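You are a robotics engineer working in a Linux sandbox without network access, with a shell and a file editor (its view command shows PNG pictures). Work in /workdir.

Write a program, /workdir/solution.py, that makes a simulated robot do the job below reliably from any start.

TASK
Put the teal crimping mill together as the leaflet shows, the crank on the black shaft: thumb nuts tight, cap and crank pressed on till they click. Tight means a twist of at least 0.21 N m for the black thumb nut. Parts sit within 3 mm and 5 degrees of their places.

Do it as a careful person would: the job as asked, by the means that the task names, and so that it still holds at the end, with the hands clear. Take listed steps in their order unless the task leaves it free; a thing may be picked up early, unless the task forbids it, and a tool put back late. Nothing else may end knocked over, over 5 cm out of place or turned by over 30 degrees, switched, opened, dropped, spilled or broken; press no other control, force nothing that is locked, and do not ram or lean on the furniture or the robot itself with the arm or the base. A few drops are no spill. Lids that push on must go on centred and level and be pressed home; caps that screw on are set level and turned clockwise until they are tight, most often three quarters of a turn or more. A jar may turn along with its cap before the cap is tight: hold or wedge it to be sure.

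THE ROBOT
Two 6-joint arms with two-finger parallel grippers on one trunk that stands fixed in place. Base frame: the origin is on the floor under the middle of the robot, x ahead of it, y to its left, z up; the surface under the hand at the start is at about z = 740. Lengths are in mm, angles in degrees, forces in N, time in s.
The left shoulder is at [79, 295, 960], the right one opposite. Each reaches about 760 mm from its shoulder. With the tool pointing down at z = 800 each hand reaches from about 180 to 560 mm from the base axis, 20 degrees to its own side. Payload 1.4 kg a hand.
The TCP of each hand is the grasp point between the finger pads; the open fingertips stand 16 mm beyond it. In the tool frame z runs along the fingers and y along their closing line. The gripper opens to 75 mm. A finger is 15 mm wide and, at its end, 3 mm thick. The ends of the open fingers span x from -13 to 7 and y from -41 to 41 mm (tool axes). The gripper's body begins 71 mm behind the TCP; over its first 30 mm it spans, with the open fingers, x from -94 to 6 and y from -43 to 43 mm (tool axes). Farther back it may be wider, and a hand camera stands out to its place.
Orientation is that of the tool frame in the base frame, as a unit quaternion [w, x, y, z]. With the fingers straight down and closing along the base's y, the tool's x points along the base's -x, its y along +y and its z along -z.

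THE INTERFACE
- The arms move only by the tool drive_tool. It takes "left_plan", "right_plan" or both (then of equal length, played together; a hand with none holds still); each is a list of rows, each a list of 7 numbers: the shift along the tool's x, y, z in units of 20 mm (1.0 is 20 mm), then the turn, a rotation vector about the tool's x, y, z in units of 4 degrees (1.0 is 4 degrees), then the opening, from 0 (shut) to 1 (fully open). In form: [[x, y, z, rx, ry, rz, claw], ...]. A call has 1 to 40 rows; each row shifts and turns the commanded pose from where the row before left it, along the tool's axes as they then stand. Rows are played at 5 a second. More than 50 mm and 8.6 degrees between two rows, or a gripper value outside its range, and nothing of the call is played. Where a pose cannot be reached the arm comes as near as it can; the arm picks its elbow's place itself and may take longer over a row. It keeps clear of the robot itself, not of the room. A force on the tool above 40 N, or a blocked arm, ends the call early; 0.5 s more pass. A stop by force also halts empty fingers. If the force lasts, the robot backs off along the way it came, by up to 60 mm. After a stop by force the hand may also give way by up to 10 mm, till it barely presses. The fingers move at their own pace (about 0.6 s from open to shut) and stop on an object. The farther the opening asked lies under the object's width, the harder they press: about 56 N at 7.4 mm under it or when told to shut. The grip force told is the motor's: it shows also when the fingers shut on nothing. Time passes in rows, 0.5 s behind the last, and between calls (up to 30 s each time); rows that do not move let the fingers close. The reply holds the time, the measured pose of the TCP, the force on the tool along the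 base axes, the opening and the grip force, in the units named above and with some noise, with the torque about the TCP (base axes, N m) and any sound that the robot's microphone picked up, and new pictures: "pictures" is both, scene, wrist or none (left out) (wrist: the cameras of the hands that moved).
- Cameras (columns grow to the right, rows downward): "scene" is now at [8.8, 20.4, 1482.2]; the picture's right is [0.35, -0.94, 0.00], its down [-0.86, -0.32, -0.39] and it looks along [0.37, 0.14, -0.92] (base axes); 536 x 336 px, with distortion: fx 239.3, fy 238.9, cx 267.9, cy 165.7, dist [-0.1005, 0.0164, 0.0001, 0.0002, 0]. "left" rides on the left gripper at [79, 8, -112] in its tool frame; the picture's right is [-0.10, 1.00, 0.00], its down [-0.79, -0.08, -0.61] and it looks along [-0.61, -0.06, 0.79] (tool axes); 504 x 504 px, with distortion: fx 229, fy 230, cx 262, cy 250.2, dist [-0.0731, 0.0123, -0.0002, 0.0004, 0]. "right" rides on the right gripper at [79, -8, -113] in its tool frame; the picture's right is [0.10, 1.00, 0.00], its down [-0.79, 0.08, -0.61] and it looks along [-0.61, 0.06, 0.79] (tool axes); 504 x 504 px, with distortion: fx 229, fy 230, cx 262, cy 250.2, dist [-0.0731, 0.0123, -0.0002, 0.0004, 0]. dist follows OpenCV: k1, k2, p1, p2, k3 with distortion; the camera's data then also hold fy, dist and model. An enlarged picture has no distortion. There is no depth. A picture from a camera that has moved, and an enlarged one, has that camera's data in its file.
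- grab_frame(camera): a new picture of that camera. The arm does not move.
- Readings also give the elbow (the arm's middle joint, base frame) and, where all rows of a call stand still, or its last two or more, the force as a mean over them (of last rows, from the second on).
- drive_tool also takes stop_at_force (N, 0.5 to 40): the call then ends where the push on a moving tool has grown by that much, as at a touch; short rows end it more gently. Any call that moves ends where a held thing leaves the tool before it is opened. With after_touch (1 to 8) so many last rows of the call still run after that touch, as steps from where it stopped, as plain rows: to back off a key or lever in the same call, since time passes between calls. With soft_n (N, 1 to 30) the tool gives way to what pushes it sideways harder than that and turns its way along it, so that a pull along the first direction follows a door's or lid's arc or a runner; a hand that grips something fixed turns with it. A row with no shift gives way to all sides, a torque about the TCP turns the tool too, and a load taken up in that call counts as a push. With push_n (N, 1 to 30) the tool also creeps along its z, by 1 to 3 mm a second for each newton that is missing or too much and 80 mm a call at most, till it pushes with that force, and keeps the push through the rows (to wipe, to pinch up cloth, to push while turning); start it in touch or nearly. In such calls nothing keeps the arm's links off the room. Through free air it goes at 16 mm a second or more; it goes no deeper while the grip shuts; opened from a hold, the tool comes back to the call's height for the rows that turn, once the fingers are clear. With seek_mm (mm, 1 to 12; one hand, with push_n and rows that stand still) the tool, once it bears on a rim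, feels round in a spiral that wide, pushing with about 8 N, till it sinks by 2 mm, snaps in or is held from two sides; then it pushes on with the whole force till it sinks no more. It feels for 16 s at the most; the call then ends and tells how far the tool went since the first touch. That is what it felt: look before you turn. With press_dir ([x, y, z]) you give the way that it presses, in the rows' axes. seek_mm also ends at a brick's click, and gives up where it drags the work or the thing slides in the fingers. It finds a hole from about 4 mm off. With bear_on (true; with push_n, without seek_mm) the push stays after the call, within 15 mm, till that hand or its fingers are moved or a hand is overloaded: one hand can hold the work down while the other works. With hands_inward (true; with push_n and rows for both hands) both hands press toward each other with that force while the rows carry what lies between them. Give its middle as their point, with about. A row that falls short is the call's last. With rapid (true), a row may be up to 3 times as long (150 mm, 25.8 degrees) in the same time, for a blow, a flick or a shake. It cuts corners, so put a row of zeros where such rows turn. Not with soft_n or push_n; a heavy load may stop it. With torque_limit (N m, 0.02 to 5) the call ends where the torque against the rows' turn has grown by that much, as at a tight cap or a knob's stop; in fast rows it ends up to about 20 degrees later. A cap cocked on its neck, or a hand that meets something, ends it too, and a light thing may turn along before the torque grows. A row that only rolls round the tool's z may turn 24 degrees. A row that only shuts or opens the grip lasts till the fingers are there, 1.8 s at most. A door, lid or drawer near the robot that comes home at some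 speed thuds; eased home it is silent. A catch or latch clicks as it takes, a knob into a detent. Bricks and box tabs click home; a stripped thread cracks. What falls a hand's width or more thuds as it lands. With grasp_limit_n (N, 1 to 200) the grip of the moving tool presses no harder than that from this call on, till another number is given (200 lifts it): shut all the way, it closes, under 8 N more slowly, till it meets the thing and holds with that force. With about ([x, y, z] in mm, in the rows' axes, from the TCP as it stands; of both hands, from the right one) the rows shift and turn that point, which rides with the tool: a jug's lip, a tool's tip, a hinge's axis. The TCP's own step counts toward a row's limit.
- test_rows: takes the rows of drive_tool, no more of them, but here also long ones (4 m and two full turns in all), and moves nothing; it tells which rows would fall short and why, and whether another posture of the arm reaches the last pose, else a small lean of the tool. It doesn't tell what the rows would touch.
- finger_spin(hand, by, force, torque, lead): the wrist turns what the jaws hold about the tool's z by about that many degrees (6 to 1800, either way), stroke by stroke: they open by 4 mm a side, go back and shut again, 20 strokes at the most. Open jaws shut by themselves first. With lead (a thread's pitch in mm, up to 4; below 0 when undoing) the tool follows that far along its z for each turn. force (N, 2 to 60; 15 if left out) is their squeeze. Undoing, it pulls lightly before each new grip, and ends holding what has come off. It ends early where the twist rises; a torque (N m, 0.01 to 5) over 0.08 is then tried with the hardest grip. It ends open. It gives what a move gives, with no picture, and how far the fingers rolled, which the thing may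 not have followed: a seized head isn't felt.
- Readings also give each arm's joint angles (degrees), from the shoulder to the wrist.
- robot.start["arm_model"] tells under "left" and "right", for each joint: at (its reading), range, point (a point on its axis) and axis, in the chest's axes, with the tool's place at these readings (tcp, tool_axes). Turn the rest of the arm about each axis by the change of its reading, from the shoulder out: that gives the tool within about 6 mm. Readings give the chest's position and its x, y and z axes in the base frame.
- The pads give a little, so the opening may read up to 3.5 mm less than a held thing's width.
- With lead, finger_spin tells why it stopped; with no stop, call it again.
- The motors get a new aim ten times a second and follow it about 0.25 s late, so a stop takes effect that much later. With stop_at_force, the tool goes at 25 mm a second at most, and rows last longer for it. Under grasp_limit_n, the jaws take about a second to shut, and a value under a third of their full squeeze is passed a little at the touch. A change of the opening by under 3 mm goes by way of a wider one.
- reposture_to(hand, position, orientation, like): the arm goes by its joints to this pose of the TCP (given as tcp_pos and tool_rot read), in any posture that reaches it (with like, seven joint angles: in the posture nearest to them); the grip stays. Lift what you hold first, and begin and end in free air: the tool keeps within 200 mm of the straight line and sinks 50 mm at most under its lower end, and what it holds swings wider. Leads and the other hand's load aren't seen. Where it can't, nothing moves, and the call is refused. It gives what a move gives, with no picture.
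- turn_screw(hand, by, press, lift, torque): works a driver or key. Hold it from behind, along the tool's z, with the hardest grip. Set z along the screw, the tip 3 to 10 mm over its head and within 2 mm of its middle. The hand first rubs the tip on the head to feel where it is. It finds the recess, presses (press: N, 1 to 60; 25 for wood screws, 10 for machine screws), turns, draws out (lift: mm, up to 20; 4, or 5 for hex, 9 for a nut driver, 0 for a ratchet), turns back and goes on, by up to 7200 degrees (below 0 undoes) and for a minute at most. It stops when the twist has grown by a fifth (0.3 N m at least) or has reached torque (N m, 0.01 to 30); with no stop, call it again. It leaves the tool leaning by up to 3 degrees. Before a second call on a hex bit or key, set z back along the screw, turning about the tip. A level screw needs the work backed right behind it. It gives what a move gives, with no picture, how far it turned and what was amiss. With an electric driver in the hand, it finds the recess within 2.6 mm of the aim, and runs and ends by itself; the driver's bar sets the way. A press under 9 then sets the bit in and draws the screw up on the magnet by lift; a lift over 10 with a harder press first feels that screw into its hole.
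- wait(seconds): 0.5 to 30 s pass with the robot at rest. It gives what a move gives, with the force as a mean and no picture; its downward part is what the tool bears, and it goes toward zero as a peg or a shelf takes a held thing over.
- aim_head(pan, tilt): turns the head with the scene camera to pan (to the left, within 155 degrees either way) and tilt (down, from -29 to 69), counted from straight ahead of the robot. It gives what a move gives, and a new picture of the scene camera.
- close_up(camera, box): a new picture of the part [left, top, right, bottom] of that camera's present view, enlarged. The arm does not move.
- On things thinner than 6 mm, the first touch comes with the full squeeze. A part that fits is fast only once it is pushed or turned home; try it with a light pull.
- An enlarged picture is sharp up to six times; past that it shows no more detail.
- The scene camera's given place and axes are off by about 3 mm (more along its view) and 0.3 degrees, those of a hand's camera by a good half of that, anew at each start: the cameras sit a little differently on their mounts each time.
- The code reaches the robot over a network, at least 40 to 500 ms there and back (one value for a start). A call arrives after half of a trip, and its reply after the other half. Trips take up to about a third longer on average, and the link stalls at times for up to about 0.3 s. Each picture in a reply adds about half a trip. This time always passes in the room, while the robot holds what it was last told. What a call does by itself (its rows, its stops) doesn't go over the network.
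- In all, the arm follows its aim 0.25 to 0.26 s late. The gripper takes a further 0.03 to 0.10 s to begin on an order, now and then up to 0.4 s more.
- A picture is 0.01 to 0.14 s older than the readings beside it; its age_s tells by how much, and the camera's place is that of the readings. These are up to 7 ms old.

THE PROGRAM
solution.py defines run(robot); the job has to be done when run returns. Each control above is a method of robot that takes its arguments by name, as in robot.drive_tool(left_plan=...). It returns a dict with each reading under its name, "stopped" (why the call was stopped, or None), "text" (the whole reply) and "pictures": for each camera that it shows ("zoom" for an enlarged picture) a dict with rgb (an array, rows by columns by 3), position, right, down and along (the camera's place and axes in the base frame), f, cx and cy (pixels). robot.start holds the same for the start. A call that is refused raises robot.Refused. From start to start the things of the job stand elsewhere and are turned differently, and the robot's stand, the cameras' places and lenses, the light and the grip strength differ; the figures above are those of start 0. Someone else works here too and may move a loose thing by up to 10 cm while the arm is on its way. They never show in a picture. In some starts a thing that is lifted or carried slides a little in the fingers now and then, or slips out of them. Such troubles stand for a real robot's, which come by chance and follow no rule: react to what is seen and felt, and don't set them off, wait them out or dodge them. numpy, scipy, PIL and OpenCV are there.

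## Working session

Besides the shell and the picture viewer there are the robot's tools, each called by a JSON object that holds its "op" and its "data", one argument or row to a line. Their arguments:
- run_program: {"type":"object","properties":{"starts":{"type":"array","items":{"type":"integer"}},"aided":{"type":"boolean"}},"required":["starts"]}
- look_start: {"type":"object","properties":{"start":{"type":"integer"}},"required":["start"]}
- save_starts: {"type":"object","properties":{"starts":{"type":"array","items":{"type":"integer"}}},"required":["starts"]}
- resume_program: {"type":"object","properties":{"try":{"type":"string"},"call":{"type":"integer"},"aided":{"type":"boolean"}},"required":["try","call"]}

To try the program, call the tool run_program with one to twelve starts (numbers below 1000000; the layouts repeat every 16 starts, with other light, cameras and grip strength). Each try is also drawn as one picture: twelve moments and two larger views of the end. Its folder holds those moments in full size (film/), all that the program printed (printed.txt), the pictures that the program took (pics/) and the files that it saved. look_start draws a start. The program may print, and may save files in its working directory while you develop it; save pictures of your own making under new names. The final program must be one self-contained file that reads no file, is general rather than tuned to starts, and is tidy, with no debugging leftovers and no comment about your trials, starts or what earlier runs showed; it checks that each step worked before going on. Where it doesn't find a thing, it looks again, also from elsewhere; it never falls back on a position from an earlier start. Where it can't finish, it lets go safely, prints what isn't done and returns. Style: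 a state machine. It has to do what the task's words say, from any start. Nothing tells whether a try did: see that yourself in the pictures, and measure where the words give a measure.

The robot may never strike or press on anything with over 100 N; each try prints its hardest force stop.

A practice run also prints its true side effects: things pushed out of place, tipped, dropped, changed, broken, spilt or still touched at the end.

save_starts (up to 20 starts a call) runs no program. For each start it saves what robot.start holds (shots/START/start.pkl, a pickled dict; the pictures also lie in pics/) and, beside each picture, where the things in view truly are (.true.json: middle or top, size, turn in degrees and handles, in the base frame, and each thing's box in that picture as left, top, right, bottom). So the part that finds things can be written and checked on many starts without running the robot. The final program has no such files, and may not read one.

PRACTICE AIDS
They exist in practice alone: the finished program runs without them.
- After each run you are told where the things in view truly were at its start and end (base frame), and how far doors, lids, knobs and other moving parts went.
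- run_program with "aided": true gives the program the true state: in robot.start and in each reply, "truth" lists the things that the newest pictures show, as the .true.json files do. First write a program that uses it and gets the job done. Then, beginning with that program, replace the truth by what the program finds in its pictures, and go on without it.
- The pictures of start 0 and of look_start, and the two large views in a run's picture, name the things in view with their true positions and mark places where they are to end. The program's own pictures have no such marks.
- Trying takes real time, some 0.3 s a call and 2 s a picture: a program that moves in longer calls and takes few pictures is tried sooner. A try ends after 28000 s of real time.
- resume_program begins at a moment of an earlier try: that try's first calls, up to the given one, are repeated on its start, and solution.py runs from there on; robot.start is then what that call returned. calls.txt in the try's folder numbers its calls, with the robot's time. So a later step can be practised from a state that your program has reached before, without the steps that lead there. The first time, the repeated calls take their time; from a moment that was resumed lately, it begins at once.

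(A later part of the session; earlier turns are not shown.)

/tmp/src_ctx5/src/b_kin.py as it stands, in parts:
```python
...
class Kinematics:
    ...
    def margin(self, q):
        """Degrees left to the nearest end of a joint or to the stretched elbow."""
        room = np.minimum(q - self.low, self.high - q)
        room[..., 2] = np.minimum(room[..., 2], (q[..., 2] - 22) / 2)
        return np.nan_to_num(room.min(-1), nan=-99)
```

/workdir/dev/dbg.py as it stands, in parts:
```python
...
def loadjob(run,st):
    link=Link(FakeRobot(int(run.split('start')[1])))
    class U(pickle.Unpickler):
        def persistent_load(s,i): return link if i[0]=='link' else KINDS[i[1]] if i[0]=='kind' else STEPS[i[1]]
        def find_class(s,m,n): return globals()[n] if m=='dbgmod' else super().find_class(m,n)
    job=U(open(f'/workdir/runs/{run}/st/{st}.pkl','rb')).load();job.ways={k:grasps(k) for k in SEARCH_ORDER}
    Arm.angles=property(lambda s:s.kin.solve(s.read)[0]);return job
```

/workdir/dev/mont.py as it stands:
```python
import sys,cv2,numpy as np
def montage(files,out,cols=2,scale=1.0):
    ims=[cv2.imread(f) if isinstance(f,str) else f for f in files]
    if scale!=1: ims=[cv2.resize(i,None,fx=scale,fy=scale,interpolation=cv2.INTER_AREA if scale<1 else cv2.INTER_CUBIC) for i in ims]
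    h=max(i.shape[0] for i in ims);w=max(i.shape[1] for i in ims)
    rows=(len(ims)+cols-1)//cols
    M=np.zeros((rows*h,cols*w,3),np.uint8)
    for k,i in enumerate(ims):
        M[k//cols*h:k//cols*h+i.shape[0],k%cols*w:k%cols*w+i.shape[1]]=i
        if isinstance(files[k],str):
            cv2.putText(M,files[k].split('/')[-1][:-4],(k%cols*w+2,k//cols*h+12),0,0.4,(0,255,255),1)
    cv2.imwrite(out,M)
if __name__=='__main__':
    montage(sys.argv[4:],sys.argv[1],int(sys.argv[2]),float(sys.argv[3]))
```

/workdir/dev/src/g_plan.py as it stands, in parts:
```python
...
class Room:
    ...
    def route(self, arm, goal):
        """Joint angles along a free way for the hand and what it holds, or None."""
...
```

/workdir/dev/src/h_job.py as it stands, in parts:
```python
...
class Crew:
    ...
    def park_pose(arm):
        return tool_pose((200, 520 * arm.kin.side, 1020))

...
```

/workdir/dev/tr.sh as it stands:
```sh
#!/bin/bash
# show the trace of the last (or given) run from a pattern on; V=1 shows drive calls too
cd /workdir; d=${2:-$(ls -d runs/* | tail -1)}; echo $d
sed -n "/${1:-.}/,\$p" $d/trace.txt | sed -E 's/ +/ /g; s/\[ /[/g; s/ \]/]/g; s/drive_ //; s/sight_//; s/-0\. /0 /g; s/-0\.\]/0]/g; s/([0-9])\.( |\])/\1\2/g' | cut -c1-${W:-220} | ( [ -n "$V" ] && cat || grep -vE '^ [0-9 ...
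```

```bash
cd /workdir; sed -n '215,226p' runs/030_start6/calls.txt | cut -c1-330; V=1 dev/tr.sh "^release \[217" runs/030_start6 | head -40
```

```text
215 364.9 s drive_tool
216 365.1 s grab_frame
217 365.2 s close_up
218 368.0 s drive_tool
219 369.1 s drive_tool
220 371.1 s drive_tool
221 371.2 s grab_frame
222 371.4 s close_up
223 380.4 s drive_tool
224 382.6 s drive_tool
225 386.3 s drive_tool
226 388.6 s drive_tool
runs/030_start6
release [217] t=365 bridge bar
 218 r n2 F [-1.2 -0.5 0.3] w 31.3
 219 r n1 F [-0.5 -1.1 0.1] w 38.4
 220 r n7 F [0.5 -0.1 -0.2] w 38.4
 residual [-2 -1.2 -2 0.1 0.5 0.1] sag [-0.2 -0.1 0.1 0 -0.4 -0.2]
 = off target [0 0 0 0 0 0]
 truth [378.0, -60.0, 831.0] tilt 0 yaw 90.0 z [827.0, 835.0] believed [377.3 -58.3 831]
inspect [220] t=371 bridge bar
 222_1 mill sup 0.51 n318 d [0 0.2 -0.1 0 0.1 0]
 222_2 mounted sup 0.66 n188 d [0.4 0.1 0.2 0 0 0.1]
 height 0.2 -180
 = off target [0 0 0.2 0 0 0]
 truth [378.0, -60.0, 831.0] tilt 0 yaw 90.0 z [827.0, 835.0] believed [377.3 -58.3 831.3]
finish [222] t=371 bridge bar
survey [222] t=371 gear (left)
 223 r n38 F [1.3 -1 1.8] w 38.4 right hand out of reach, approached as far as the arm can: row 29 (row 29: joint 4 at its end (1 is at the shoulder); short by 16.0 mm and 5.0 degrees)
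 224 r n8 F [-2.3 0.8 -2.7] w 38.4
 residual [1.1 2.5 2.4 -0.4 -0.3 0] sag [0.5 -0.3 -0.1 -0.1 0.1 0.2]
 !! the right hand was stopped: out of reach
recover [224] t=383 gear (left)
survey [224] t=383 gear (left)
 225 r n15 F [-1.9 1.9 -1.8] w 38.4 right hand out of reach, approached as far as the arm can: row 14 (row 14: joint 4 at its end (1 is at the shoulder); short by 10.0 mm and 3.0 degrees)
 226 r n8 F [-1.3 0.4 -2.1] w 38.4
 !! the right hand was stopped: out of reach
recover [226] t=389 gear (left)
survey [226] t=389 gear (left)
 227 r n12 F [-1.4 1.4 -1.8] w 38.4 right hand out of reach, approached as far as the arm can: row 11 (row 11: joint 4 at its end (1 is at the shoulder); short by 7.0 mm and 2.0 degrees)
 228 r n8 F [-0.2 0.7 -0.9] w 38.4
 residual [-0.5 -2.5 1.8 -0.1 -0.4 -0.2] sag [0.2 -0.2 -0.1 -0.3 0 0]
 !! the right hand was stopped: out of reach
recover [228] t=394 gear (left)
survey [228] t=394 gear (left)
 229 r n12 F [0.8 -0.7 1.1] w 38.4 right hand out of reach, approached as far as the arm can: row 11 (row 11: joint 4 at its end (1 is at the shoulder); short by 10.0 mm and 2.0 degrees)
 230 r n8 F [1.6 -1.8 1.7] w 38.4
 !! the right hand was stopped: out of reach
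recover [230] t=399 gear (left)
survey [230] t=399 gear (left)
 231 r n11 F [-1.5 0.1 -0.2] w 38.4 right hand out of reach, approached as far as the arm can: row 10 (row 10: joint 4 at its end (1 is at the shoulder); short by 10.0 mm and 3.0 degrees)
 232 r n8 F [0.4 0 -0.8] w 38.4
```

```bash
cd /workdir; cat dev/src/b_kin.py; cat dev/r.sh; grep -n "^def \|^class " dev/helpers.py 2>/dev/null || ls dev; ls runs/030_start6/st | tail -32 | head -8
```

```text
# -------------------------------------------------------------- kinematics

class Kinematics:
    """Closed-form model of one arm: swing, shoulder, elbow, wrist pitch, wrist yaw, roll."""

    JOINTS = [0, 1, 3, 4, 5, 6]
    STRAIGHT = np.array([0, 0, 90, 0, 90, 0.0])

    def __init__(self, model, chest):
        self.points = apply(chest, np.array(model["point"])[self.JOINTS])
        self.axes = unit(np.array(model["axis"])[self.JOINTS]) @ chest[:3, :3].T
        self.at = np.array(model["at"])[self.JOINTS]
        self.tool = chest @ frame(nearest_rotation(np.array(model["tool_axes"]).T), model["tcp"])
        self.low, self.high = np.array(model["range"])[self.JOINTS].T
        tool, axes, points = self.chain(self.STRAIGHT)
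        self.side = -np.sign(axes[0][2])
        self.base = np.r_[points[0][:2], points[1][2]]
        self.offset = points[1][0] - points[0][0]
        self.upper = points[2][2] - points[1][2]
        self.fore = (points[3] - points[2])[[0, 2]]
        self.link = points[4][0] - points[3][0]
        self.wrist = apply(inverse(tool), [points[4][0], points[5][1], points[5][2]])

    def chain(self, q):
        """Tool pose, joint axes and a point on each axis."""
        rot, pos, axes, points = np.eye(3), np.zeros(3), [], []
        for point, axis, change in zip(self.points, self.axes, q - self.at):
            axes.append(rot @ axis)
            points.append(rot @ point + pos)
            step = rotation(axis * change)
            pos = pos + rot @ (point - step @ point)
            rot = rot @ step
        return frame(rot, pos) @ self.tool, np.array(axes), np.array(points)

    def forward(self, q):
        return self.chain(q)[0]

    def solve(self, poses):
        """Joint angles for tool poses, with the elbow and wrist-pitch points; NaN out of reach."""
        x, z = poses[..., :3, 0], poses[..., :3, 2]
        wrist = poses[..., :3, :3] @ self.wrist + poses[..., :3, 3] - self.base
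        swing = np.arctan2(wrist[..., 1], wrist[..., 0])
        out = np.stack([np.cos(swing), np.sin(swing), 0 * swing], -1)
        across = np.cross(UP, out)
        pitch = np.arctan2(-z[..., 2], (z * out).sum(-1))
        yaw = np.arcsin(np.clip((z * across).sum(-1), -1, 1))
        normal = np.sin(pitch)[..., None] * out + np.cos(pitch)[..., None] * UP
        roll = np.arctan2((np.cross(-normal, x) * z).sum(-1), -(normal * x).sum(-1))
        r = np.hypot(wrist[..., 0], wrist[..., 1]) - self.offset - self.link * np.cos(pitch)
        h = wrist[..., 2] + self.link * np.sin(pitch)
        span, fore = np.hypot(r, h), np.hypot(*self.fore)
        with np.errstate(invalid="ignore"):
            lean = np.arctan2(r, h) - np.arccos((span ** 2 + self.upper ** 2 - fore ** 2) / (2 * span * self.upper))
        er, eh = self.upper * np.sin(lean), self.upper * np.cos(lean)
        dip = np.arctan2(eh - h, r - er) + math.atan2(self.fore[1], self.fore[0])
        q = np.stack([-self.side * swing, lean, dip - lean, pitch - dip, self.side * yaw, -self.side * roll], -1)
        elbow = self.base + out * (er + self.offset)[..., None] + UP * eh[..., None]
        knuckle = self.base + out * (r + self.offset)[..., None] + UP * h[..., None]
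        return np.degrees(q) + self.STRAIGHT, elbow, knuckle

    def margin(self, q):
        """Degrees left to the nearest end of a joint or to the stretched elbow."""
        room = np.minimum(q - self.low, self.high - q)
        room[..., 2] = np.minimum(room[..., 2], (q[..., 2] - 22) / 2)
        return np.nan_to_num(room.min(-1), nan=-99)


#!/bin/bash
# run a test script with all sources and debug helpers in front
cd /workdir; cat dev/src/*.py dev/dbg.py "$1" > /tmp/run_$$.py; shift; python /tmp/run_$$.py "$@"
base0.py
base1.py
base2.py
cam.py
dbg.py
dbgmk.sh
errmodel.py
exp_tilt.py
explore_probe.py
explore_survey.py
fit0.py
geo_mill.py
mk.sh
mock.py
mont.py
ov.sh
pk.py
r.sh
shapefit.py
shapefit2.py
src
sub.py
t2.py
t_fits.py
t_plan.py
t_show.py
t_stitch.py
t_survey.py
tr.sh
trace.py
w.py
234_recover.pkl
234_survey.pkl
236_recover.pkl
236_survey.pkl
238_recover.pkl
238_survey.pkl
240_recover.pkl
240_survey.pkl
```

```bash
cd /workdir; export OMP_NUM_THREADS=1 OPENBLAS_NUM_THREADS=1; cat dev/dbg.py | head -90; cat > /tmp/a.py <<'E'
job=loadjob('030_start6','222_survey')
arm=job.arms[1]
print(arm.kin.low,arm.kin.high,arm.sag)
way=job.room.route(arm,job.park_pose(arm))
print(way[::12],arm.kin.margin(way).min())
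E
dev/r.sh /tmp/a.py
```

```text
import sys,pickle,json,glob,time
sys.path.insert(0,'/workdir/dev')
from mont import montage
np.set_printoptions(precision=2,suppress=True,linewidth=170)
def overlay(view,bodies,others=(),sc=1,crop=None):
    im=cv2.resize(np.clip(view.rgb[:,:,::-1],0,255).astype(np.uint8),None,fx=sc,fy=sc,interpolation=cv2.INTER_CUBIC);U=[]
    for i,(s,p) in enumerate(bodies):
        o=Outline(view,s,p,list(others))
        for u in o.pixels: cv2.circle(im,tuple(np.int32(((u+.5)*sc-.5)*16)),20,[(255,0,255),(0,255,0),(255,255,0)][i%3],-1,cv2.LINE_AA,4);U.append((u+.5)*sc)
    if crop and U:
        U=np.array(U);c=(U.min(0)+U.max(0))/2;w=max(40,(U.max(0)-U.min(0)).max()/2*1.25)
        im=cv2.warpAffine(im,np.array([[crop/2/w,0,crop/2-c[0]*crop/2/w],[0,crop/2/w,crop/2-c[1]*crop/2/w]]),(crop,crop),flags=cv2.INTER_CUBIC)
    return im
def rpose(r,h):
    q=r[h+'_tool_rot'];return frame(Rotation.from_quat([*q[1:],q[0]]).as_matrix(),r[h+'_tcp_pos'])
def loadpic(path):
    import cam;return cam.load(path)
def loadfits(run):
    out=[]
    with open(run+'/fits.pkl','rb') as f:
        while True:
            try: out.append(pickle.load(f))
            except EOFError: break
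    metas=[(p,json.load(open(p))) for p in sorted(glob.glob(run+'/pics/*.json')) if 'true' not in p]
    for e in out:
        for v in e['views']:
            v['path']=min(metas,key=lambda m:abs(m[1]['f']-v['f'])+abs(m[1]['cx']-v['c'][0])+np.abs(m[1]['position']-v['read'][:3,3]).sum())[0]
    return out
def fitviews(e):
    vs=[]
    for v in e['views']:
        w=View(loadpic(v['path']));w.pose=v['pose'].copy();w.screens=[(hand_screens(v['width']),v['tool'])] if v['tool'] is not None else [];vs.append(w)
    return vs
exec(open('/workdir/dev/shapefit2.py').read())
def rawview(t,tool=None,width=55):
    rgb,focal,centre,dist,pose=t
    v=View(dict(rgb=rgb,f=focal[0],fy=focal[1],cx=centre[0]+.5,cy=centre[1]+.5,dist=dist,right=pose[:3,0],down=pose[:3,1],along=pose[:3,2],position=pose[:3,3]))
    if tool is not None: v.screens=[(hand_screens(width),tool)]
    return v
def say(*a): pass
class FakeRobot:
    def __init__(s,n): s.start=pickle.load(open(f'/workdir/shots/{n%16}/start.pkl','rb'))
KINDS=[MILL,*SEARCH_ORDER]
def loadjob(run,st):
    link=Link(FakeRobot(int(run.split('start')[1])))
    class U(pickle.Unpickler):
        def persistent_load(s,i): return link if i[0]=='link' else KINDS[i[1]] if i[0]=='kind' else STEPS[i[1]]
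        def find_class(s,m,n): return globals()[n] if m=='dbgmod' else super().find_class(m,n)
    job=U(open(f'/workdir/runs/{run}/st/{st}.pkl','rb')).load();job.ways={k:grasps(k) for k in SEARCH_ORDER}
    Arm.angles=property(lambda s:s.kin.solve(s.read)[0]);return job
[-148.  -88.    2.  -88.    2. -118.] [173. 118. 175.  88. 178. 118.] [-0.17 -0.14  0.09 -0.04 -0.43 -0.24]
[[ 27.44  26.99  97.19  47.26  62.07 -63.52]
 [ 23.48  23.93  91.63  56.38  63.65 -62.82]
 [ 11.62  21.48  90.53  61.46  68.4  -60.72]
 [ -0.23  19.02  89.43  66.53  73.16 -58.61]
 [-12.09  16.57  88.33  71.61  77.91 -56.51]
 [-23.95  14.11  87.23  76.69  82.66 -54.41]
 [-35.81  11.66  86.13  81.77  87.42 -52.3 ]
 [-45.69   9.61  85.21  87.93  91.38 -50.55]] -3.801205169400774
```

```bash
cd /workdir; grep -n "def tool_pose" -A8 dev/src/a_math.py; V=1 dev/tr.sh "^survey \[217" runs/030_start1 | head -48
```

```text
86:def tool_pose(pos, yaw=0.0, tilt=0.0):
87-    """Fingers down, leaning by tilt toward the heading yaw, with the closing line level."""
88-    return shift(*pos) @ turn(z=yaw) @ turn(y=180 - tilt)
89-
90-
runs/030_start1
survey [217] t=333 gear (left)
 218 r n34 F [0.8 -0.6 0.2] w 37.7
 219 aim_he r n0 {'pan': 0, 'tilt': 60} F [0.8 -0.3 1.3] w 37.7
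plan [225] t=343 gear (left)
 0.0 left final lean 12 w 18 from [309.9 -55.1 740] to [475.8 57.2 835] 0
approach [227] t=343 gear (left)
 228 l n30 F [0.2 0.4 -0.2] w 34.1
 residual [-3 -0.7 2.3 -0.1 -0.6 0] sag [0 -0.6 0.8 -0.5 0 0.1]
 229_1 part sup 0.60 n162 d [-2.7 -0.7 2.6 -0.1 0.3 0]
 likeness [0.55]
 230 l n1 F [0.6 -0.1 -1.2] w 34.1
 231 l n1 F [-1.5 1.5 -1] w 34.1
 232 l n1 F [-1 1.9 -0.1] w 34.1
 233_1 part sup 0.59 n162 d [0.1 0.9 0.3 0 0.2 0]
 likeness [0.54]
 234 l n4 F [0.1 -0.2 1] w 34.1
 235 l n4 F [-0.5 1.4 -0.2] w 34.1
 236 l n1 F [1.6 -1.6 0.6] w 34.1
 = off target [-167.6 -112.1 -94.8 -0.1 0.2 0]
 truth [312.0, -57.0, 748.0] tilt 0 yaw 68.0 z [740.0, 756.0] believed [308.2 -54.9 748.1]
grasp [236] t=361 gear (left)
 237 l n1 {'grasp_limit_n': 200} F [1.5 -2.1 0.3] w 26.2
 !! the fingers missed the gear
recover [237] t=362 gear (left)
 238 wait r n0 {'seconds': 0.5} F [0.2 -0.4 1.2] w 37.7
 239 l n1 F [-0.4 -0.4 0.6] w 36.1
 240 l n7 F [1.1 -0.9 -2.2] w 36.1
 residual [0.1 -2.6 3 -0.5 -0.3 -0.5] sag [0 -0.5 0 -0.2 -0.2 -0.2]
survey [240] t=366 gear (left)
 241 l n30 F [1.2 -0.5 0] w 36.1
 residual [2.5 0.5 -1.5 -0.6 0 0.2] sag [0.1 0.3 -0.5 0 -0.5 0.1]
 242 aim_he r n0 {'pan': 0, 'tilt': 60} F [0.2 -0.5 0] w 37.7
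plan [248] t=374 gear (left)
 0.0 left final lean 12 w 18 from [308.2 -54.9 740.2] to [475.8 57.2 835] 0
approach [250] t=374 gear (left)
 251 l n25 F [-0.4 1.1 0.1] w 34.0
 residual [1 2.8 3.6 0.2 -0.8 -0.1] sag [0.1 -0.6 0.3 -0.1 0.2 0]
 252 l n1 F [1.4 -2.3 -0.3] w 34.0
 253_1 part sup 0.55 n160 d [-0.8 -0.5 1.8 -0.1 0.1 0]
 likeness [0.52]
 254 l n3 F [-0.7 1.1 0.8] w 34.0
 255 l n4 F [0 -0.4 0.3] w 34.0
 = off target [-168.2 -112.4 -94.8 -0.1 0.2 0]
 truth [312.0, -57.0, 748.0] tilt 0 yaw 69.0 z [740.0, 756.0] believed [307.7 -55.2 748.2]
grasp [255] t=389 gear (left)
 256 l n1 {'grasp_limit_n': 200} F [-0.1 0.7 1] w 16.7
 257 l n6 F [1.6 -3.2 -0.4] w 16.7
```

```bash
cd /workdir; V=1 dev/tr.sh "^plan \[289" runs/030_start5 | head -88
```

```text
runs/030_start5
plan [289] t=435 gear (right)
 2.8 left final lean 32 w 18 from [614.4 89.8 740] to [478 73.8 835] -50
approach [291] t=435 gear (right)
 292 l n37 F [-5.7 1.2 0] w 33.7
 residual [1.7 2.7 4.1 -0.1 -0.3 0.4] sag [-0.1 0 -0.4 0 -0.1 0.1]
 293 l n1 F [0.7 0.5 -0.8] w 33.7
 294_1 part sup 0.56 n160 d [1.5 0.8 3.2 0.2 0.1 0]
 likeness [0.46]
 295 l n3 F [-6.6 2.1 1.8] w 33.7
 296 l n4 F [-7.2 2.3 0.2] w 33.7
 297 l n1 F [5.7 -1.7 -0.7] w 33.7
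 = off target [137.4 16.7 -94.9 0.1 0 0]
 truth [615.0, 91.0, 748.0] tilt 0 yaw -6.0 z [740.0, 756.0] believed [615.4 90.5 748.1]
grasp [297] t=451 gear (right)
 298 l n1 {'grasp_limit_n': 200} F [1.9 -1.1 0.5] w 26.3
 !! the fingers missed the gear
recover [298] t=452 gear (right)
 299 wait r n0 {'seconds': 0.5} F [-0.5 -0.7 -0.2] w 41.9
 300 l n1 F [1.1 -0.3 -0.3] w 36.3
 301 l n7 F [5.3 -0.9 -1] w 36.3
survey [301] t=456 gear (right)
 302 l n37 F [-0.9 -1.7 -0.2] w 36.3
 residual [0.7 2.6 -2.6 0.1 0.3 0.1] sag [-0.3 0.3 0.3 -0.7 0 -0.1]
 303 l n1 F [1 -0.5 0.8] w 36.3
 304 aim_he r n0 {'pan': 0, 'tilt': 60} F [-0.1 0.4 -0.5] w 41.9
plan [310] t=466 gear (right)
 4.3 left final lean 44 w 18 from [615.4 90.5 740.1] to [478 73.8 835] 30
approach [312] t=466 gear (right)
 313 l n37 F [5.1 -0.3 -1.2] w 34.2
 residual [-2.8 -2.1 3.6 -0.5 0.1 -0.4] sag [0 -0.5 1.3 -0.7 -0.4 -0.1]
 314 l n1 F [1.3 0.1 -0.5] w 34.2
 residual [0.4 -0.2 3.5 -0.2 -0.2 -0.2] sag [-0.1 -0.7 1.2 -0.4 -0.6 -0.2]
 315_1 part sup 0.59 n161 d [3.4 1.6 2.2 0.3 -0.1 0]
 likeness [0.52]
 316 l n1 F [2.2 -0.4 -0.4] w 34.2
 317 l n1 F [2.5 -0.1 0.1] w 34.2
 318 l n1 F [-6.5 0.9 0.9] w 34.2
 319_1 part sup 0.61 n160 d [0.7 -1.2 -1.4 -0.1 0 0]
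 likeness [0.5]
 320 l n4 F [-4.7 0.5 0.3] w 34.2
 residual [-2 0.7 -4.5 0.3 0.6 -0.1] sag [-0.1 -0.2 0.7 -0.2 -0.1 -0.1]
 321 l n5 F [-6.9 1.1 1.1] w 34.2
 322 l n1 F [6.2 -0.9 -1.3] w 34.2
 residual [1.9 -1 3.5 0 -0.4 -0.1] sag [0 -0.3 0.2 0.1 -0.1 -0.1]
 !! something holds up the left hand
recover [322] t=485 gear (right)
 323 wait r n0 {'seconds': 0.5} F [-0.8 -0.2 -0.8] w 41.9
 324 l n7 F [1.6 -0.4 -0.8] w 34.2
 residual [0.5 1 -3.6 0 0 0.1] sag [-0.2 0.1 0.9 -0.6 -0.2 -0.1]
survey [324] t=488 gear (right)
 325 l n36 F [0.8 0.5 0] w 34.2
 326 aim_he r n0 {'pan': 0, 'tilt': 60} F [0 0.6 0.4] w 41.9
plan [332] t=497 gear (right)
 5.5 left final lean 44 w 18 from [618.3 90.8 740.1] to [478 73.8 835] 30
approach [334] t=497 gear (right)
 335 l n34 F [-0.9 1 1.3] w 34.2
 residual [-2.4 0 -6.1 -0.2 0.9 -0.7] sag [0 0.6 0.5 -0.3 -0.1 -0.3]
 336 l n1 F [-0.4 0.4 0.3] w 34.2
 residual [2.1 0 2.6 -0.2 -0.4 0.1] sag [0 0.6 0.4 -0.5 -0.1 -0.3]
 337_1 part sup 0.52 n160 d [-2.5 1.9 1.7 0 0.3 0]
 likeness [0.47]
 338 l n3 F [-1.2 -0.1 0.8] w 34.2
 339 l n4 F [-1.5 0.5 2.1] w 34.2
 340 l n1 F [-1.2 0.6 0.4] w 34.2
 = off target [138.6 18.4 -94.9 0.1 0.1 0]
 truth [618.0, 93.0, 748.0] tilt 0 yaw -16.0 z [740.0, 756.0] believed [616.6 92.2 748.1]
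grasp [340] t=513 gear (right)
 341 l n1 {'grasp_limit_n': 200} F [0.2 0.4 -0.9] w 16.2
 342 l n6 F [-0.3 -0.2 -0.4] w 16.2
 343_1 grip sup 0.54 n139 d [1 -1.3 -0.6 0 -0.1 0]
 343_2 grip sup 0.56 n136 d [3.2 -3.5 -1.2 -0.9 -1.5 -0.1]
 = off target [139.2 16.6 -67.9 0.2 0.3 0] grip [-0.6 -0.2 1.2 0.1 -0.3 -0.1]
 truth [618.0, 94.0, 775.0] tilt 0 yaw -15.0 z [766.0, 783.0] believed [617.2 90.3 775.1]
carry [343] t=516 gear (right)
 344 l n22 F [1.3 -0.7 1.2] w 16.2
 = off target [-0.1 -0.4 51.7 0 0 0] grip [-0.6 -0.2 1.2 0.1 -0.3 -0.1]
line_up [344] t=522 gear (right)
 346_1 mill sup 0.57 n664 d [0.1 0.2 0.7 0.2 0.1 0.3]
 346_2 grip sup 0.48 n274 d [1 0.5 -0.4 0.1 0 0]
 346_3 grip sup 0.49 n274 d [1.1 0.7 -0.4 0.4 0.2 -0.1]
 347 l n2 F [0.9 0.6 0.4] w 16.2
 = off target [0.5 0.8 43.6 0.4 0.1 0] grip [-1.2 -0.2 2.3 0 -0.3 0]
 truth [480.0, 76.0, 887.0] tilt 1 yaw 62.0 z [878.0, 895.0] believed [478.6 74.6 886.6]
insert [347] t=525 gear (right)
 348 l n3 F [0.6 0.1 1] w 16.2
 350_1 mill sup 0.53 n711 d [-0.5 -0.3 0.2 -0.1 0.2 -0.1]
 350_2 grip sup 0.49 n274 d [0.5 0.3 -0.1 0.1 0 0]
```

```bash
cd /workdir; V=1 W=260 dev/tr.sh "^approach \[211" runs/030_start2 | head -48;  V=1 W=260 dev/tr.sh "^insert \[325" runs/030_start2 | head -70
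```

```text
runs/030_start2
approach [211] t=325 bridge bar
 212 r n28 F [0.3 0.6 0.6] w 47.7
 213_1 part sup 0.74 n132 d [-1.3 -4.1 0.8 -0.3 0.4 -0.6]
 likeness [0.55]
 214 r n4 F [-2.8 0.2 0.8] w 47.7
 215 r n4 F [0.1 -0.8 0.2] w 47.7
 = off target [42.2 -252.6 -69 -0.1 -0.1 -174]
 truth [521.0, -262.0, 762.0] tilt 0 yaw -84.0 z [758.0, 766.0] believed [509.3 -266.4 762.1]
grasp [215] t=337 bridge bar
 216 r n1 {'grasp_limit_n': 200} F [0.6 0.9 1.3] w 31.2
 217 r n6 F [1 0.5 -0.8] w 0.0
 218_1 grip sup 0.10 n77 d [-2.5 1.9 -5.4 -0.1 0 0.1]
 218_2 grip sup 0.10 n82 d [-1.4 0.8 -7 3 0.5 3.1]
 !! the bridge bar is not seen in the fingers
recover [218] t=340 bridge bar
 219 wait r n0 {'seconds': 0.5} F [0.1 -0.3 -1] w 0.0
survey [219] t=342 bridge bar
 220 r n25 F [0.6 -0.3 -0.3] w 0.0 stopped in row 1 (right hand): the held thing left the tool; the commanded pose is now the measured one
 !! the right hand was stopped: stopped in row 1 (right hand): the held thing left the tool; the commanded pose is now the measured one
recover [220] t=343 bridge bar
survey [220] t=343 bridge bar
 221 r n25 F [0.2 0.4 0.5] w 0.0
 222 aim_he r n0 {'pan': 0, 'tilt': 60} F [-0.2 0.2 0.1] w 0.0
 found bridge bar 0.73 [507.6 -264.3 762] 1.0
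 found bridge bar 0.08 [661.3 -272.5 762] 1.0
 found bridge bar 0.07 [445.5 603.3 762] 1.0
plan [228] t=350 bridge bar
 4.4 right final lean 32 w 32 from [507.6 -264.3 758] to [467.1 -13.8 827] 0
approach [230] t=350 bridge bar
 231 r n26 F [-3.4 -1.2 -0.3] w 48.0
 residual [2.1 0.7 3.2 -0.1 -0.6 0] sag [0 -0.1 -0.5 0.3 0.1 0]
 232_1 best_fit sup 0.23 n132 d [-7.3 -1 0.2 0.2 0.1 -0.7]
 232_2 best_fit sup 0.24 n132 d [1.4 -3 1.4 -0.1 0 -0.8]
 232_3 best_fit sup 0.22 n128 d [3.7 2.5 -1.2 0 -0.1 -1.5]
 232_4 part sup 0.74 n132 d [-0.8 -1.6 0.5 -0.2 0.4 0.3]
 232_5 part sup 0.14 n153 d [4.8 2.9 2 -0.3 -0.1 4]
 likeness [0.47, 0.08]
 233 r n3 F [0 0.4 -1.1] w 48.0
 234 r n4 F [0 0 0.8] w 48.0
 = off target [40.4 -251.4 -69 -0.1 -0.1 -179]
 truth [519.0, -262.0, 762.0] tilt 0 yaw -89.0 z [758.0, 766.0] believed [507.5 -265.2 762.1]
grasp [234] t=366 bridge bar
 235 r n1 {'grasp_limit_n': 200} F [-3.1 -0.6 0.5] w 31.2
 236 r n6 F [-0.5 -0.4 -0.9] w 31.2
 residual [2.1 1.1 4.2 0 -0.7 0] sag [0.2 -0.4 -0.6 0.4 0.3 0.3]
 237_1 grip sup 0.73 n123 d [0.1 -2.1 -0.2 -0.1 0.1 -0.1]
 237_2 grip sup 0.73 n123 d [0 -2.1 -0.2 -0.1 0.8 -0.1]
runs/030_start2
insert [325] t=496 gear (right)
 326 r n4 F [-0.6 0.2 0.3] w 15.9
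 328_1 mill sup 0.62 n452 d [0.1 -0.2 0.6 0 0.1 -0.1]
 328_2 grip sup 0.45 n250 d [0.1 0.3 -0.2 0.1 0 0]
 328_3 grip sup 0.45 n250 d [0.2 0.7 -0.4 0.7 -0.2 0]
 329 r n2 F [-1.4 -1.3 -0.2] w 15.9
 330 r n6 F [0.7 -0.2 -0.7] w 15.9
 331 r n5 F [1 0 -0.2] w 15.9
 332 r n6 F [0.8 0.3 0.9] w 15.9
 sink [1.2 0.4 30 0.2 -0.4 0]
 333 r n6 F [-0.7 -1.5 -0.3] w 15.9
 sink [0.4 0.8 23.1 0.1 -0.4 0]
 334 r n6 F [-0.1 0.2 0] w 15.9
 sink [1.2 0.3 16 0 -0.2 0]
 335 r n6 F [0.3 -0.5 0.1] w 15.9
 sink [0.9 0.2 9.5 0 -0.3 0]
 336 r n6 F [0.7 -0.4 -0.1] w 15.9
 sink [1.2 0.1 4 0.1 -0.4 0]
 337 r n6 F [-0.1 0 0.1] w 15.9
 sink [1.3 -0.2 -0.9 -0.1 -0.3 0]
 339_1 mill sup 0.55 n446 d [0.4 -0.6 0.4 0.2 -0.2 0]
 339_2 grip sup 0.44 n234 d [-0.9 -3 2.3 0 0 0]
 339_3 grip sup 0.46 n234 d [-1.1 -3 1.9 -1.6 1.2 -0.2]
 miss [-1 -1.3 1.4 -0.1 -0.1 0]
 = off target [-1 -1.3 1.4 -0.1 -0.1 0] grip [0.2 0 -1 -0.1 -0.1 0]
 truth [477.0, -25.0, 843.0] tilt 0 yaw 35.0 z [835.0, 851.0] believed [466.1 -30.1 844.4]
release [339] t=515 gear (right)
 340 r n2 F [0.9 0.9 2.8] w 15.9
 341 r n1 F [-1.3 -0.5 -0.7] w 26.4
 342 r n7 F [-4.3 -2.1 -0.5] w 26.7 stopped in row 7 (right hand): the held thing left the tool; the commanded pose is now the measured one
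 !! the right hand was stopped: stopped in row 7 (right hand): the held thing left the tool; the commanded pose is now the measured one
recover [342] t=521 gear (right)
 343 wait r n0 {'seconds': 0.5} F [-0.7 -0.3 -0.6] w 23.7
 344 r n7 F [0.3 0.7 -0.3] w 23.7
 = off target [0 0 0 0 0 0]
 truth [478.0, -25.0, 843.0] tilt 0 yaw 35.0 z [835.0, 851.0] believed [467.1 -28.8 843]
revisit [344] t=524 gear (right)
 345 r n29 F [0.6 -0.3 -0.5] w 23.7
 346 l n31 F [1.2 -1 -0.5] w 39.8
 residual [-1.2 -4.2 2.6 0.2 -0.2 0.1] sag [0.7 -0.2 -0.6 0.6 0.2 0.6]
 347 l n1 F [-2.3 1.3 -0.7] w 39.8
 residual [2.6 -0.3 1.6 -0.1 -0.8 -0.2] sag [0.7 -0.3 -0.6 0.3 0.4 0.4]
 348 l n1 F [-4.3 3.1 -1] w 39.8
 349 l n1 F [0.1 -0.4 0.2] w 39.8
 351_1 mill sup 0.54 n764 d [0 -2.4 0.2 -0.3 -0.3 0.1]
 351_2 mounted sup 0.50 n276 d [-0.4 0.3 0.7 0.1 0.7 0]
 height 0.7 70
 = off target [0 0 0.7 0 0 0]
 truth [478.0, -25.0, 843.0] tilt 0 yaw 35.0 z [835.0, 851.0] believed [467.1 -28.8 843.6]
inspect [351] t=541 gear (right)
 353_1 mill sup 0.54 n756 d [0 0 0.1 0 0 0]
 353_2 mounted sup 0.51 n276 d [-0.4 0.4 0.1 0.1 0.6 0]
 height 0.7 70
 = off target [0 0 0.7 0 0 0]
 truth [478.0, -25.0, 843.0] tilt 0 yaw 35.0 z [835.0, 851.0] believed [467.1 -28.8 843.7]
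finish [353] t=541 gear (right)
survey [353] t=541 shaft cap (left)
 354 l n32 F [0.9 0.8 0.5] w 39.8
 residual [-3.2 -1.4 -2.8 -1 -0.3 0.1] sag [-0.1 -0.7 0.5 0.2 -0.5 -0.1]
 355 aim_he r n0 {'pan': 0, 'tilt': 60} F [0.8 0.7 -0.1] w 23.7
plan [361] t=553 shaft cap (left)
 0.7 left final lean 22 w 16 from [303.2 -82.6 739.7] to [467.1 1.2 851.5] -30
approach [363] t=553 shaft cap (left)
 364 l n34 F [0.5 0.6 0.1] w 31.6
 residual [-1.5 -5.4 0 -0.1 -0.6 -0.3] sag [0.6 -0.4 -0.1 -0.1 -0.1 0.3]
 365 l n1 F [0.6 0.6 0.8] w 31.6
 366_1 part sup 0.78 n47 d [-4.3 -2.1 2.5 -0.4 0.4 -1.1]
 likeness [0.54]
 367 l n1 F [1.8 -1.7 -0.8] w 31.6
```

```bash
cd /workdir; V=1 W=200 dev/tr.sh "^plan \[368" runs/030_start1 | grep -vE '^ [0-9]+ [lr] n[0-9]+ F \[[^]]*\] w [0-9.]+$' | head -120
```

```text
runs/030_start1
plan [368] t=543 crank (right)
 4.4 right final lean 90 w 18 from [278.6 -170.2 749.4] to [475.8 27.2 851.5] 90
approach [370] t=543 crank (right)
 residual [-2.9 -0.3 -0.6 0 0.1 0.2] sag [-0.1 0 0.3 -0.3 0 -0.2]
 372_1 part sup 0.67 n116 d [-3.5 -0.8 -3.7 -1 -0.9 0.7]
 likeness [0.48]
 374_1 part sup 0.69 n116 d [-0.1 -0.4 -0.6 0 -1.3 0.4]
 likeness [0.49]
 = off target [-199.1 -198.6 -104.2 70.3 66.7 -68.8]
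 truth [302.0, -197.0, 749.0] tilt 90 yaw -1.0 z [739.0, 758.0] believed [298.5 -195.7 748.5]
grasp [378] t=557 crank (right)
 379 r n1 {'grasp_limit_n': 200} F [1.3 0 0.4] w 16.2
 381_1 grip sup 0.64 n96 d [-0.3 -0.1 -0.5 0 0.2 0.4]
 381_2 grip sup 0.67 n99 d [-0.1 0.2 0.4 -0.1 1 0.7]
 = off target [-197.5 -199.4 -73.8 69.2 67.5 -68.8] grip [0.1 -0.1 -0.7 1 -0.1 -0.7]
 truth [304.0, -198.0, 779.0] tilt 90 yaw 0.0 z [770.0, 788.0] believed [300.5 -196.3 778.7]
carry [381] t=560 crank (right)
 = off target [-1.3 -0.8 30.8 -0.8 0 0] grip [0.1 -0.1 -0.7 1 -0.1 -0.7]
line_up [382] t=567 crank (right)
 384_1 mill sup 0.55 n494 d [-4 0.7 1 0.6 0.5 0]
 384_2 grip sup 0.63 n165 d [0.2 0.1 -0.1 -0.1 -0.1 -0.1]
 384_3 grip sup 0.63 n165 d [-0.4 0.3 -0.3 0.1 -0.3 -1]
 residual [-0.7 1.1 3.2 0.4 -0.4 0.1] sag [-0.2 -0.2 0.1 -0.6 -0.2 0.2]
 = off target [0.1 -1.5 24.5 -0.4 0.5 -0.1] grip [0.2 0 -0.5 1.1 -0.2 -0.7]
 truth [476.0, 46.0, 899.0] tilt 1 yaw 89.0 z [873.0, 924.0] believed [476.1 48 899.9]
insert [385] t=571 crank (right)
 residual [-1 0.8 -3.1 -0.4 0.2 0.1] sag [-0.1 0 0.1 -0.6 -0.1 0.1]
 388_1 mill sup 0.52 n458 d [0.3 0 0.2 0 0 0]
 388_2 grip sup 0.63 n165 d [-0.4 0.1 -0.2 0 0 -0.1]
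 388_3 grip sup 0.63 n165 d [-0.6 0.2 -0.3 0.1 -0.2 -0.9]
 sink [0.7 1.1 11.9 -0.2 0.1 0.1]
 sink [0.5 0.2 6.4 -0.2 0.2 0.1]
 sink [-0.1 0.7 3.2 0 0.1 0]
 396_1 mill sup 0.45 n495 d [-1.6 1.2 0 0 0 -0.4]
 396_2 grip sup 0.55 n121 d [0.2 0 0.1 0 -0.1 0]
 396_3 grip sup 0.57 n124 d [-0.1 0.2 0 0 -1.3 -1.4]
 miss [1 0.2 2.9 -0.1 -1.2 -0.8]
 = off target [1 0.2 2.9 -0.1 -1.2 -0.8] grip [0.3 0.2 -1.1 2.6 -1.5 -0.8]
 truth [477.0, 47.0, 878.0] tilt 1 yaw 89.0 z [853.0, 904.0] believed [476.7 49.6 878.3]
release [396] t=584 crank (right)
 = off target [0 0 4 0 0 0]
 truth [478.0, 47.0, 878.0] tilt 0 yaw 89.0 z [853.0, 903.0] believed [475.8 49.4 879.5]
inspect [399] t=591 crank (right)
 401_1 mill sup 0.45 n571 d [-1.6 1.5 0.6 0.1 0 -0.1]
 401_2 mounted sup 0.55 n190 d [0.8 -0.3 -2.6 0.6 -0.1 -0.5]
 height 1.4 89
 = off target [0 0 1.4 0 0 -0.5]
 truth [478.0, 47.0, 878.0] tilt 0 yaw 89.0 z [853.0, 903.0] believed [476 49.4 876.9]
press [401] t=591 crank (right)
 405_1 mill sup 0.51 n1078 d [1.4 -0.7 0.2 -0.1 0.2 -0.1]
 405_2 mounted sup 0.61 n226 d [0 0.5 -0.7 -0.1 0.2 -0.8]
 height 0.7 89
 408_1 mill sup 0.53 n701 d [0.4 -0.7 0.3 -0.1 -0.1 -0.1]
 411 r n3 F [0.4 1.2 5.6] w 0.0 heard: snap
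 press 3 [-2.6 -1.8 -1.3 -0.5 0.6 0] [0.4 1.2 5.6]
 = off target [0 0 0.7 0 0 -1.3]
 truth [478.0, 46.0, 877.0] tilt 0 yaw 89.0 z [852.0, 902.0] believed [476.3 49.4 876.2]
inspect [415] t=616 crank (right)
 417_1 mill sup 0.53 n1113 d [-0.9 1.7 0.9 0.2 0 0.3]
 417_2 mounted sup 0.60 n226 d [0.1 0.4 -1.2 0 0.2 -0.2]
 height -0.5 89
 = off target [0 0 -0.5 0 0 -1.5]
 truth [478.0, 46.0, 877.0] tilt 0 yaw 89.0 z [852.0, 902.0] believed [476.4 49.4 875]
swing [417] t=616 crank (right)
 residual [1.6 -0.1 5 -0.2 -0.5 -0.1] sag [0 0.2 -0.8 0.5 -0.1 -0.1]
 423_1 mill sup 0.51 n990 d [0.6 2 0.2 0.3 0.2 -0.1]
 423_2 mounted sup 0.55 n226 d [0.2 0.5 0.2 0.1 0 0]
 height -0.3 89
 425_1 mill sup 0.50 n610 d [0.2 1.2 -0.2 0.1 0.2 0]
 427 l n1 {'grasp_limit_n': 20} F [3.5 -3.6 1.4] w 16.3
 = off target [0 0 -0.3 0 0 -135.4]
 truth [493.0, 10.0, 877.0] tilt 0 yaw -44.0 z [852.0, 902.0] believed [491.4 11.4 875.2]
inspect [430] t=655 crank (right)
 432_1 mill sup 0.50 n483 d [1.2 -0.8 1.3 -0.2 -0.1 -0.4]
 432_2 mounted sup 0.60 n224 d [-0.5 -0.7 -0.3 -0.1 -0.2 0.7]
 height -0.7 -45
 = off target [0 0 -0.7 0 0 -134.7]
 truth [493.0, 10.0, 877.0] tilt 0 yaw -44.0 z [852.0, 902.0] believed [491.6 11.6 874.8]
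swing [432] t=655 crank (right)
 435_1 mill sup 0.50 n622 d [-0.3 -2.2 0 -0.1 0.1 -0.1]
 435_2 mounted sup 0.66 n228 d [0.1 -0.6 0.1 -0.3 -0.3 0.8]
 height -0.6 -44
 437_1 mill sup 0.50 n467 d [-0.3 0 0 0 0.1 0.1]
 439 l n1 {'grasp_limit_n': 20} F [3.9 -2.7 1.5] w 15.9
 = off target [0 0 -0.6 0 0 -179.2]
 truth [479.0, 4.0, 877.0] tilt 0 yaw -89.0 z [852.0, 902.0] believed [476.1 5 874.9]
inspect [442] t=675 crank (right)
 444_1 mill sup 0.52 n426 d [0.1 -0.5 0.8 -0.1 0.2 0.1]
 444_2 mounted sup 0.64 n228 d [0.4 0.3 0.2 -0.3 -0.2 0]
 height -0.4 -89
 = off target [0 0 -0.4 0 0 -179.2]
 truth [479.0, 4.0, 877.0] tilt 0 yaw -89.0 z [852.0, 902.0] believed [476.1 5 875.1]
finish [444] t=675 crank (right)
leave [444] t=675 
```

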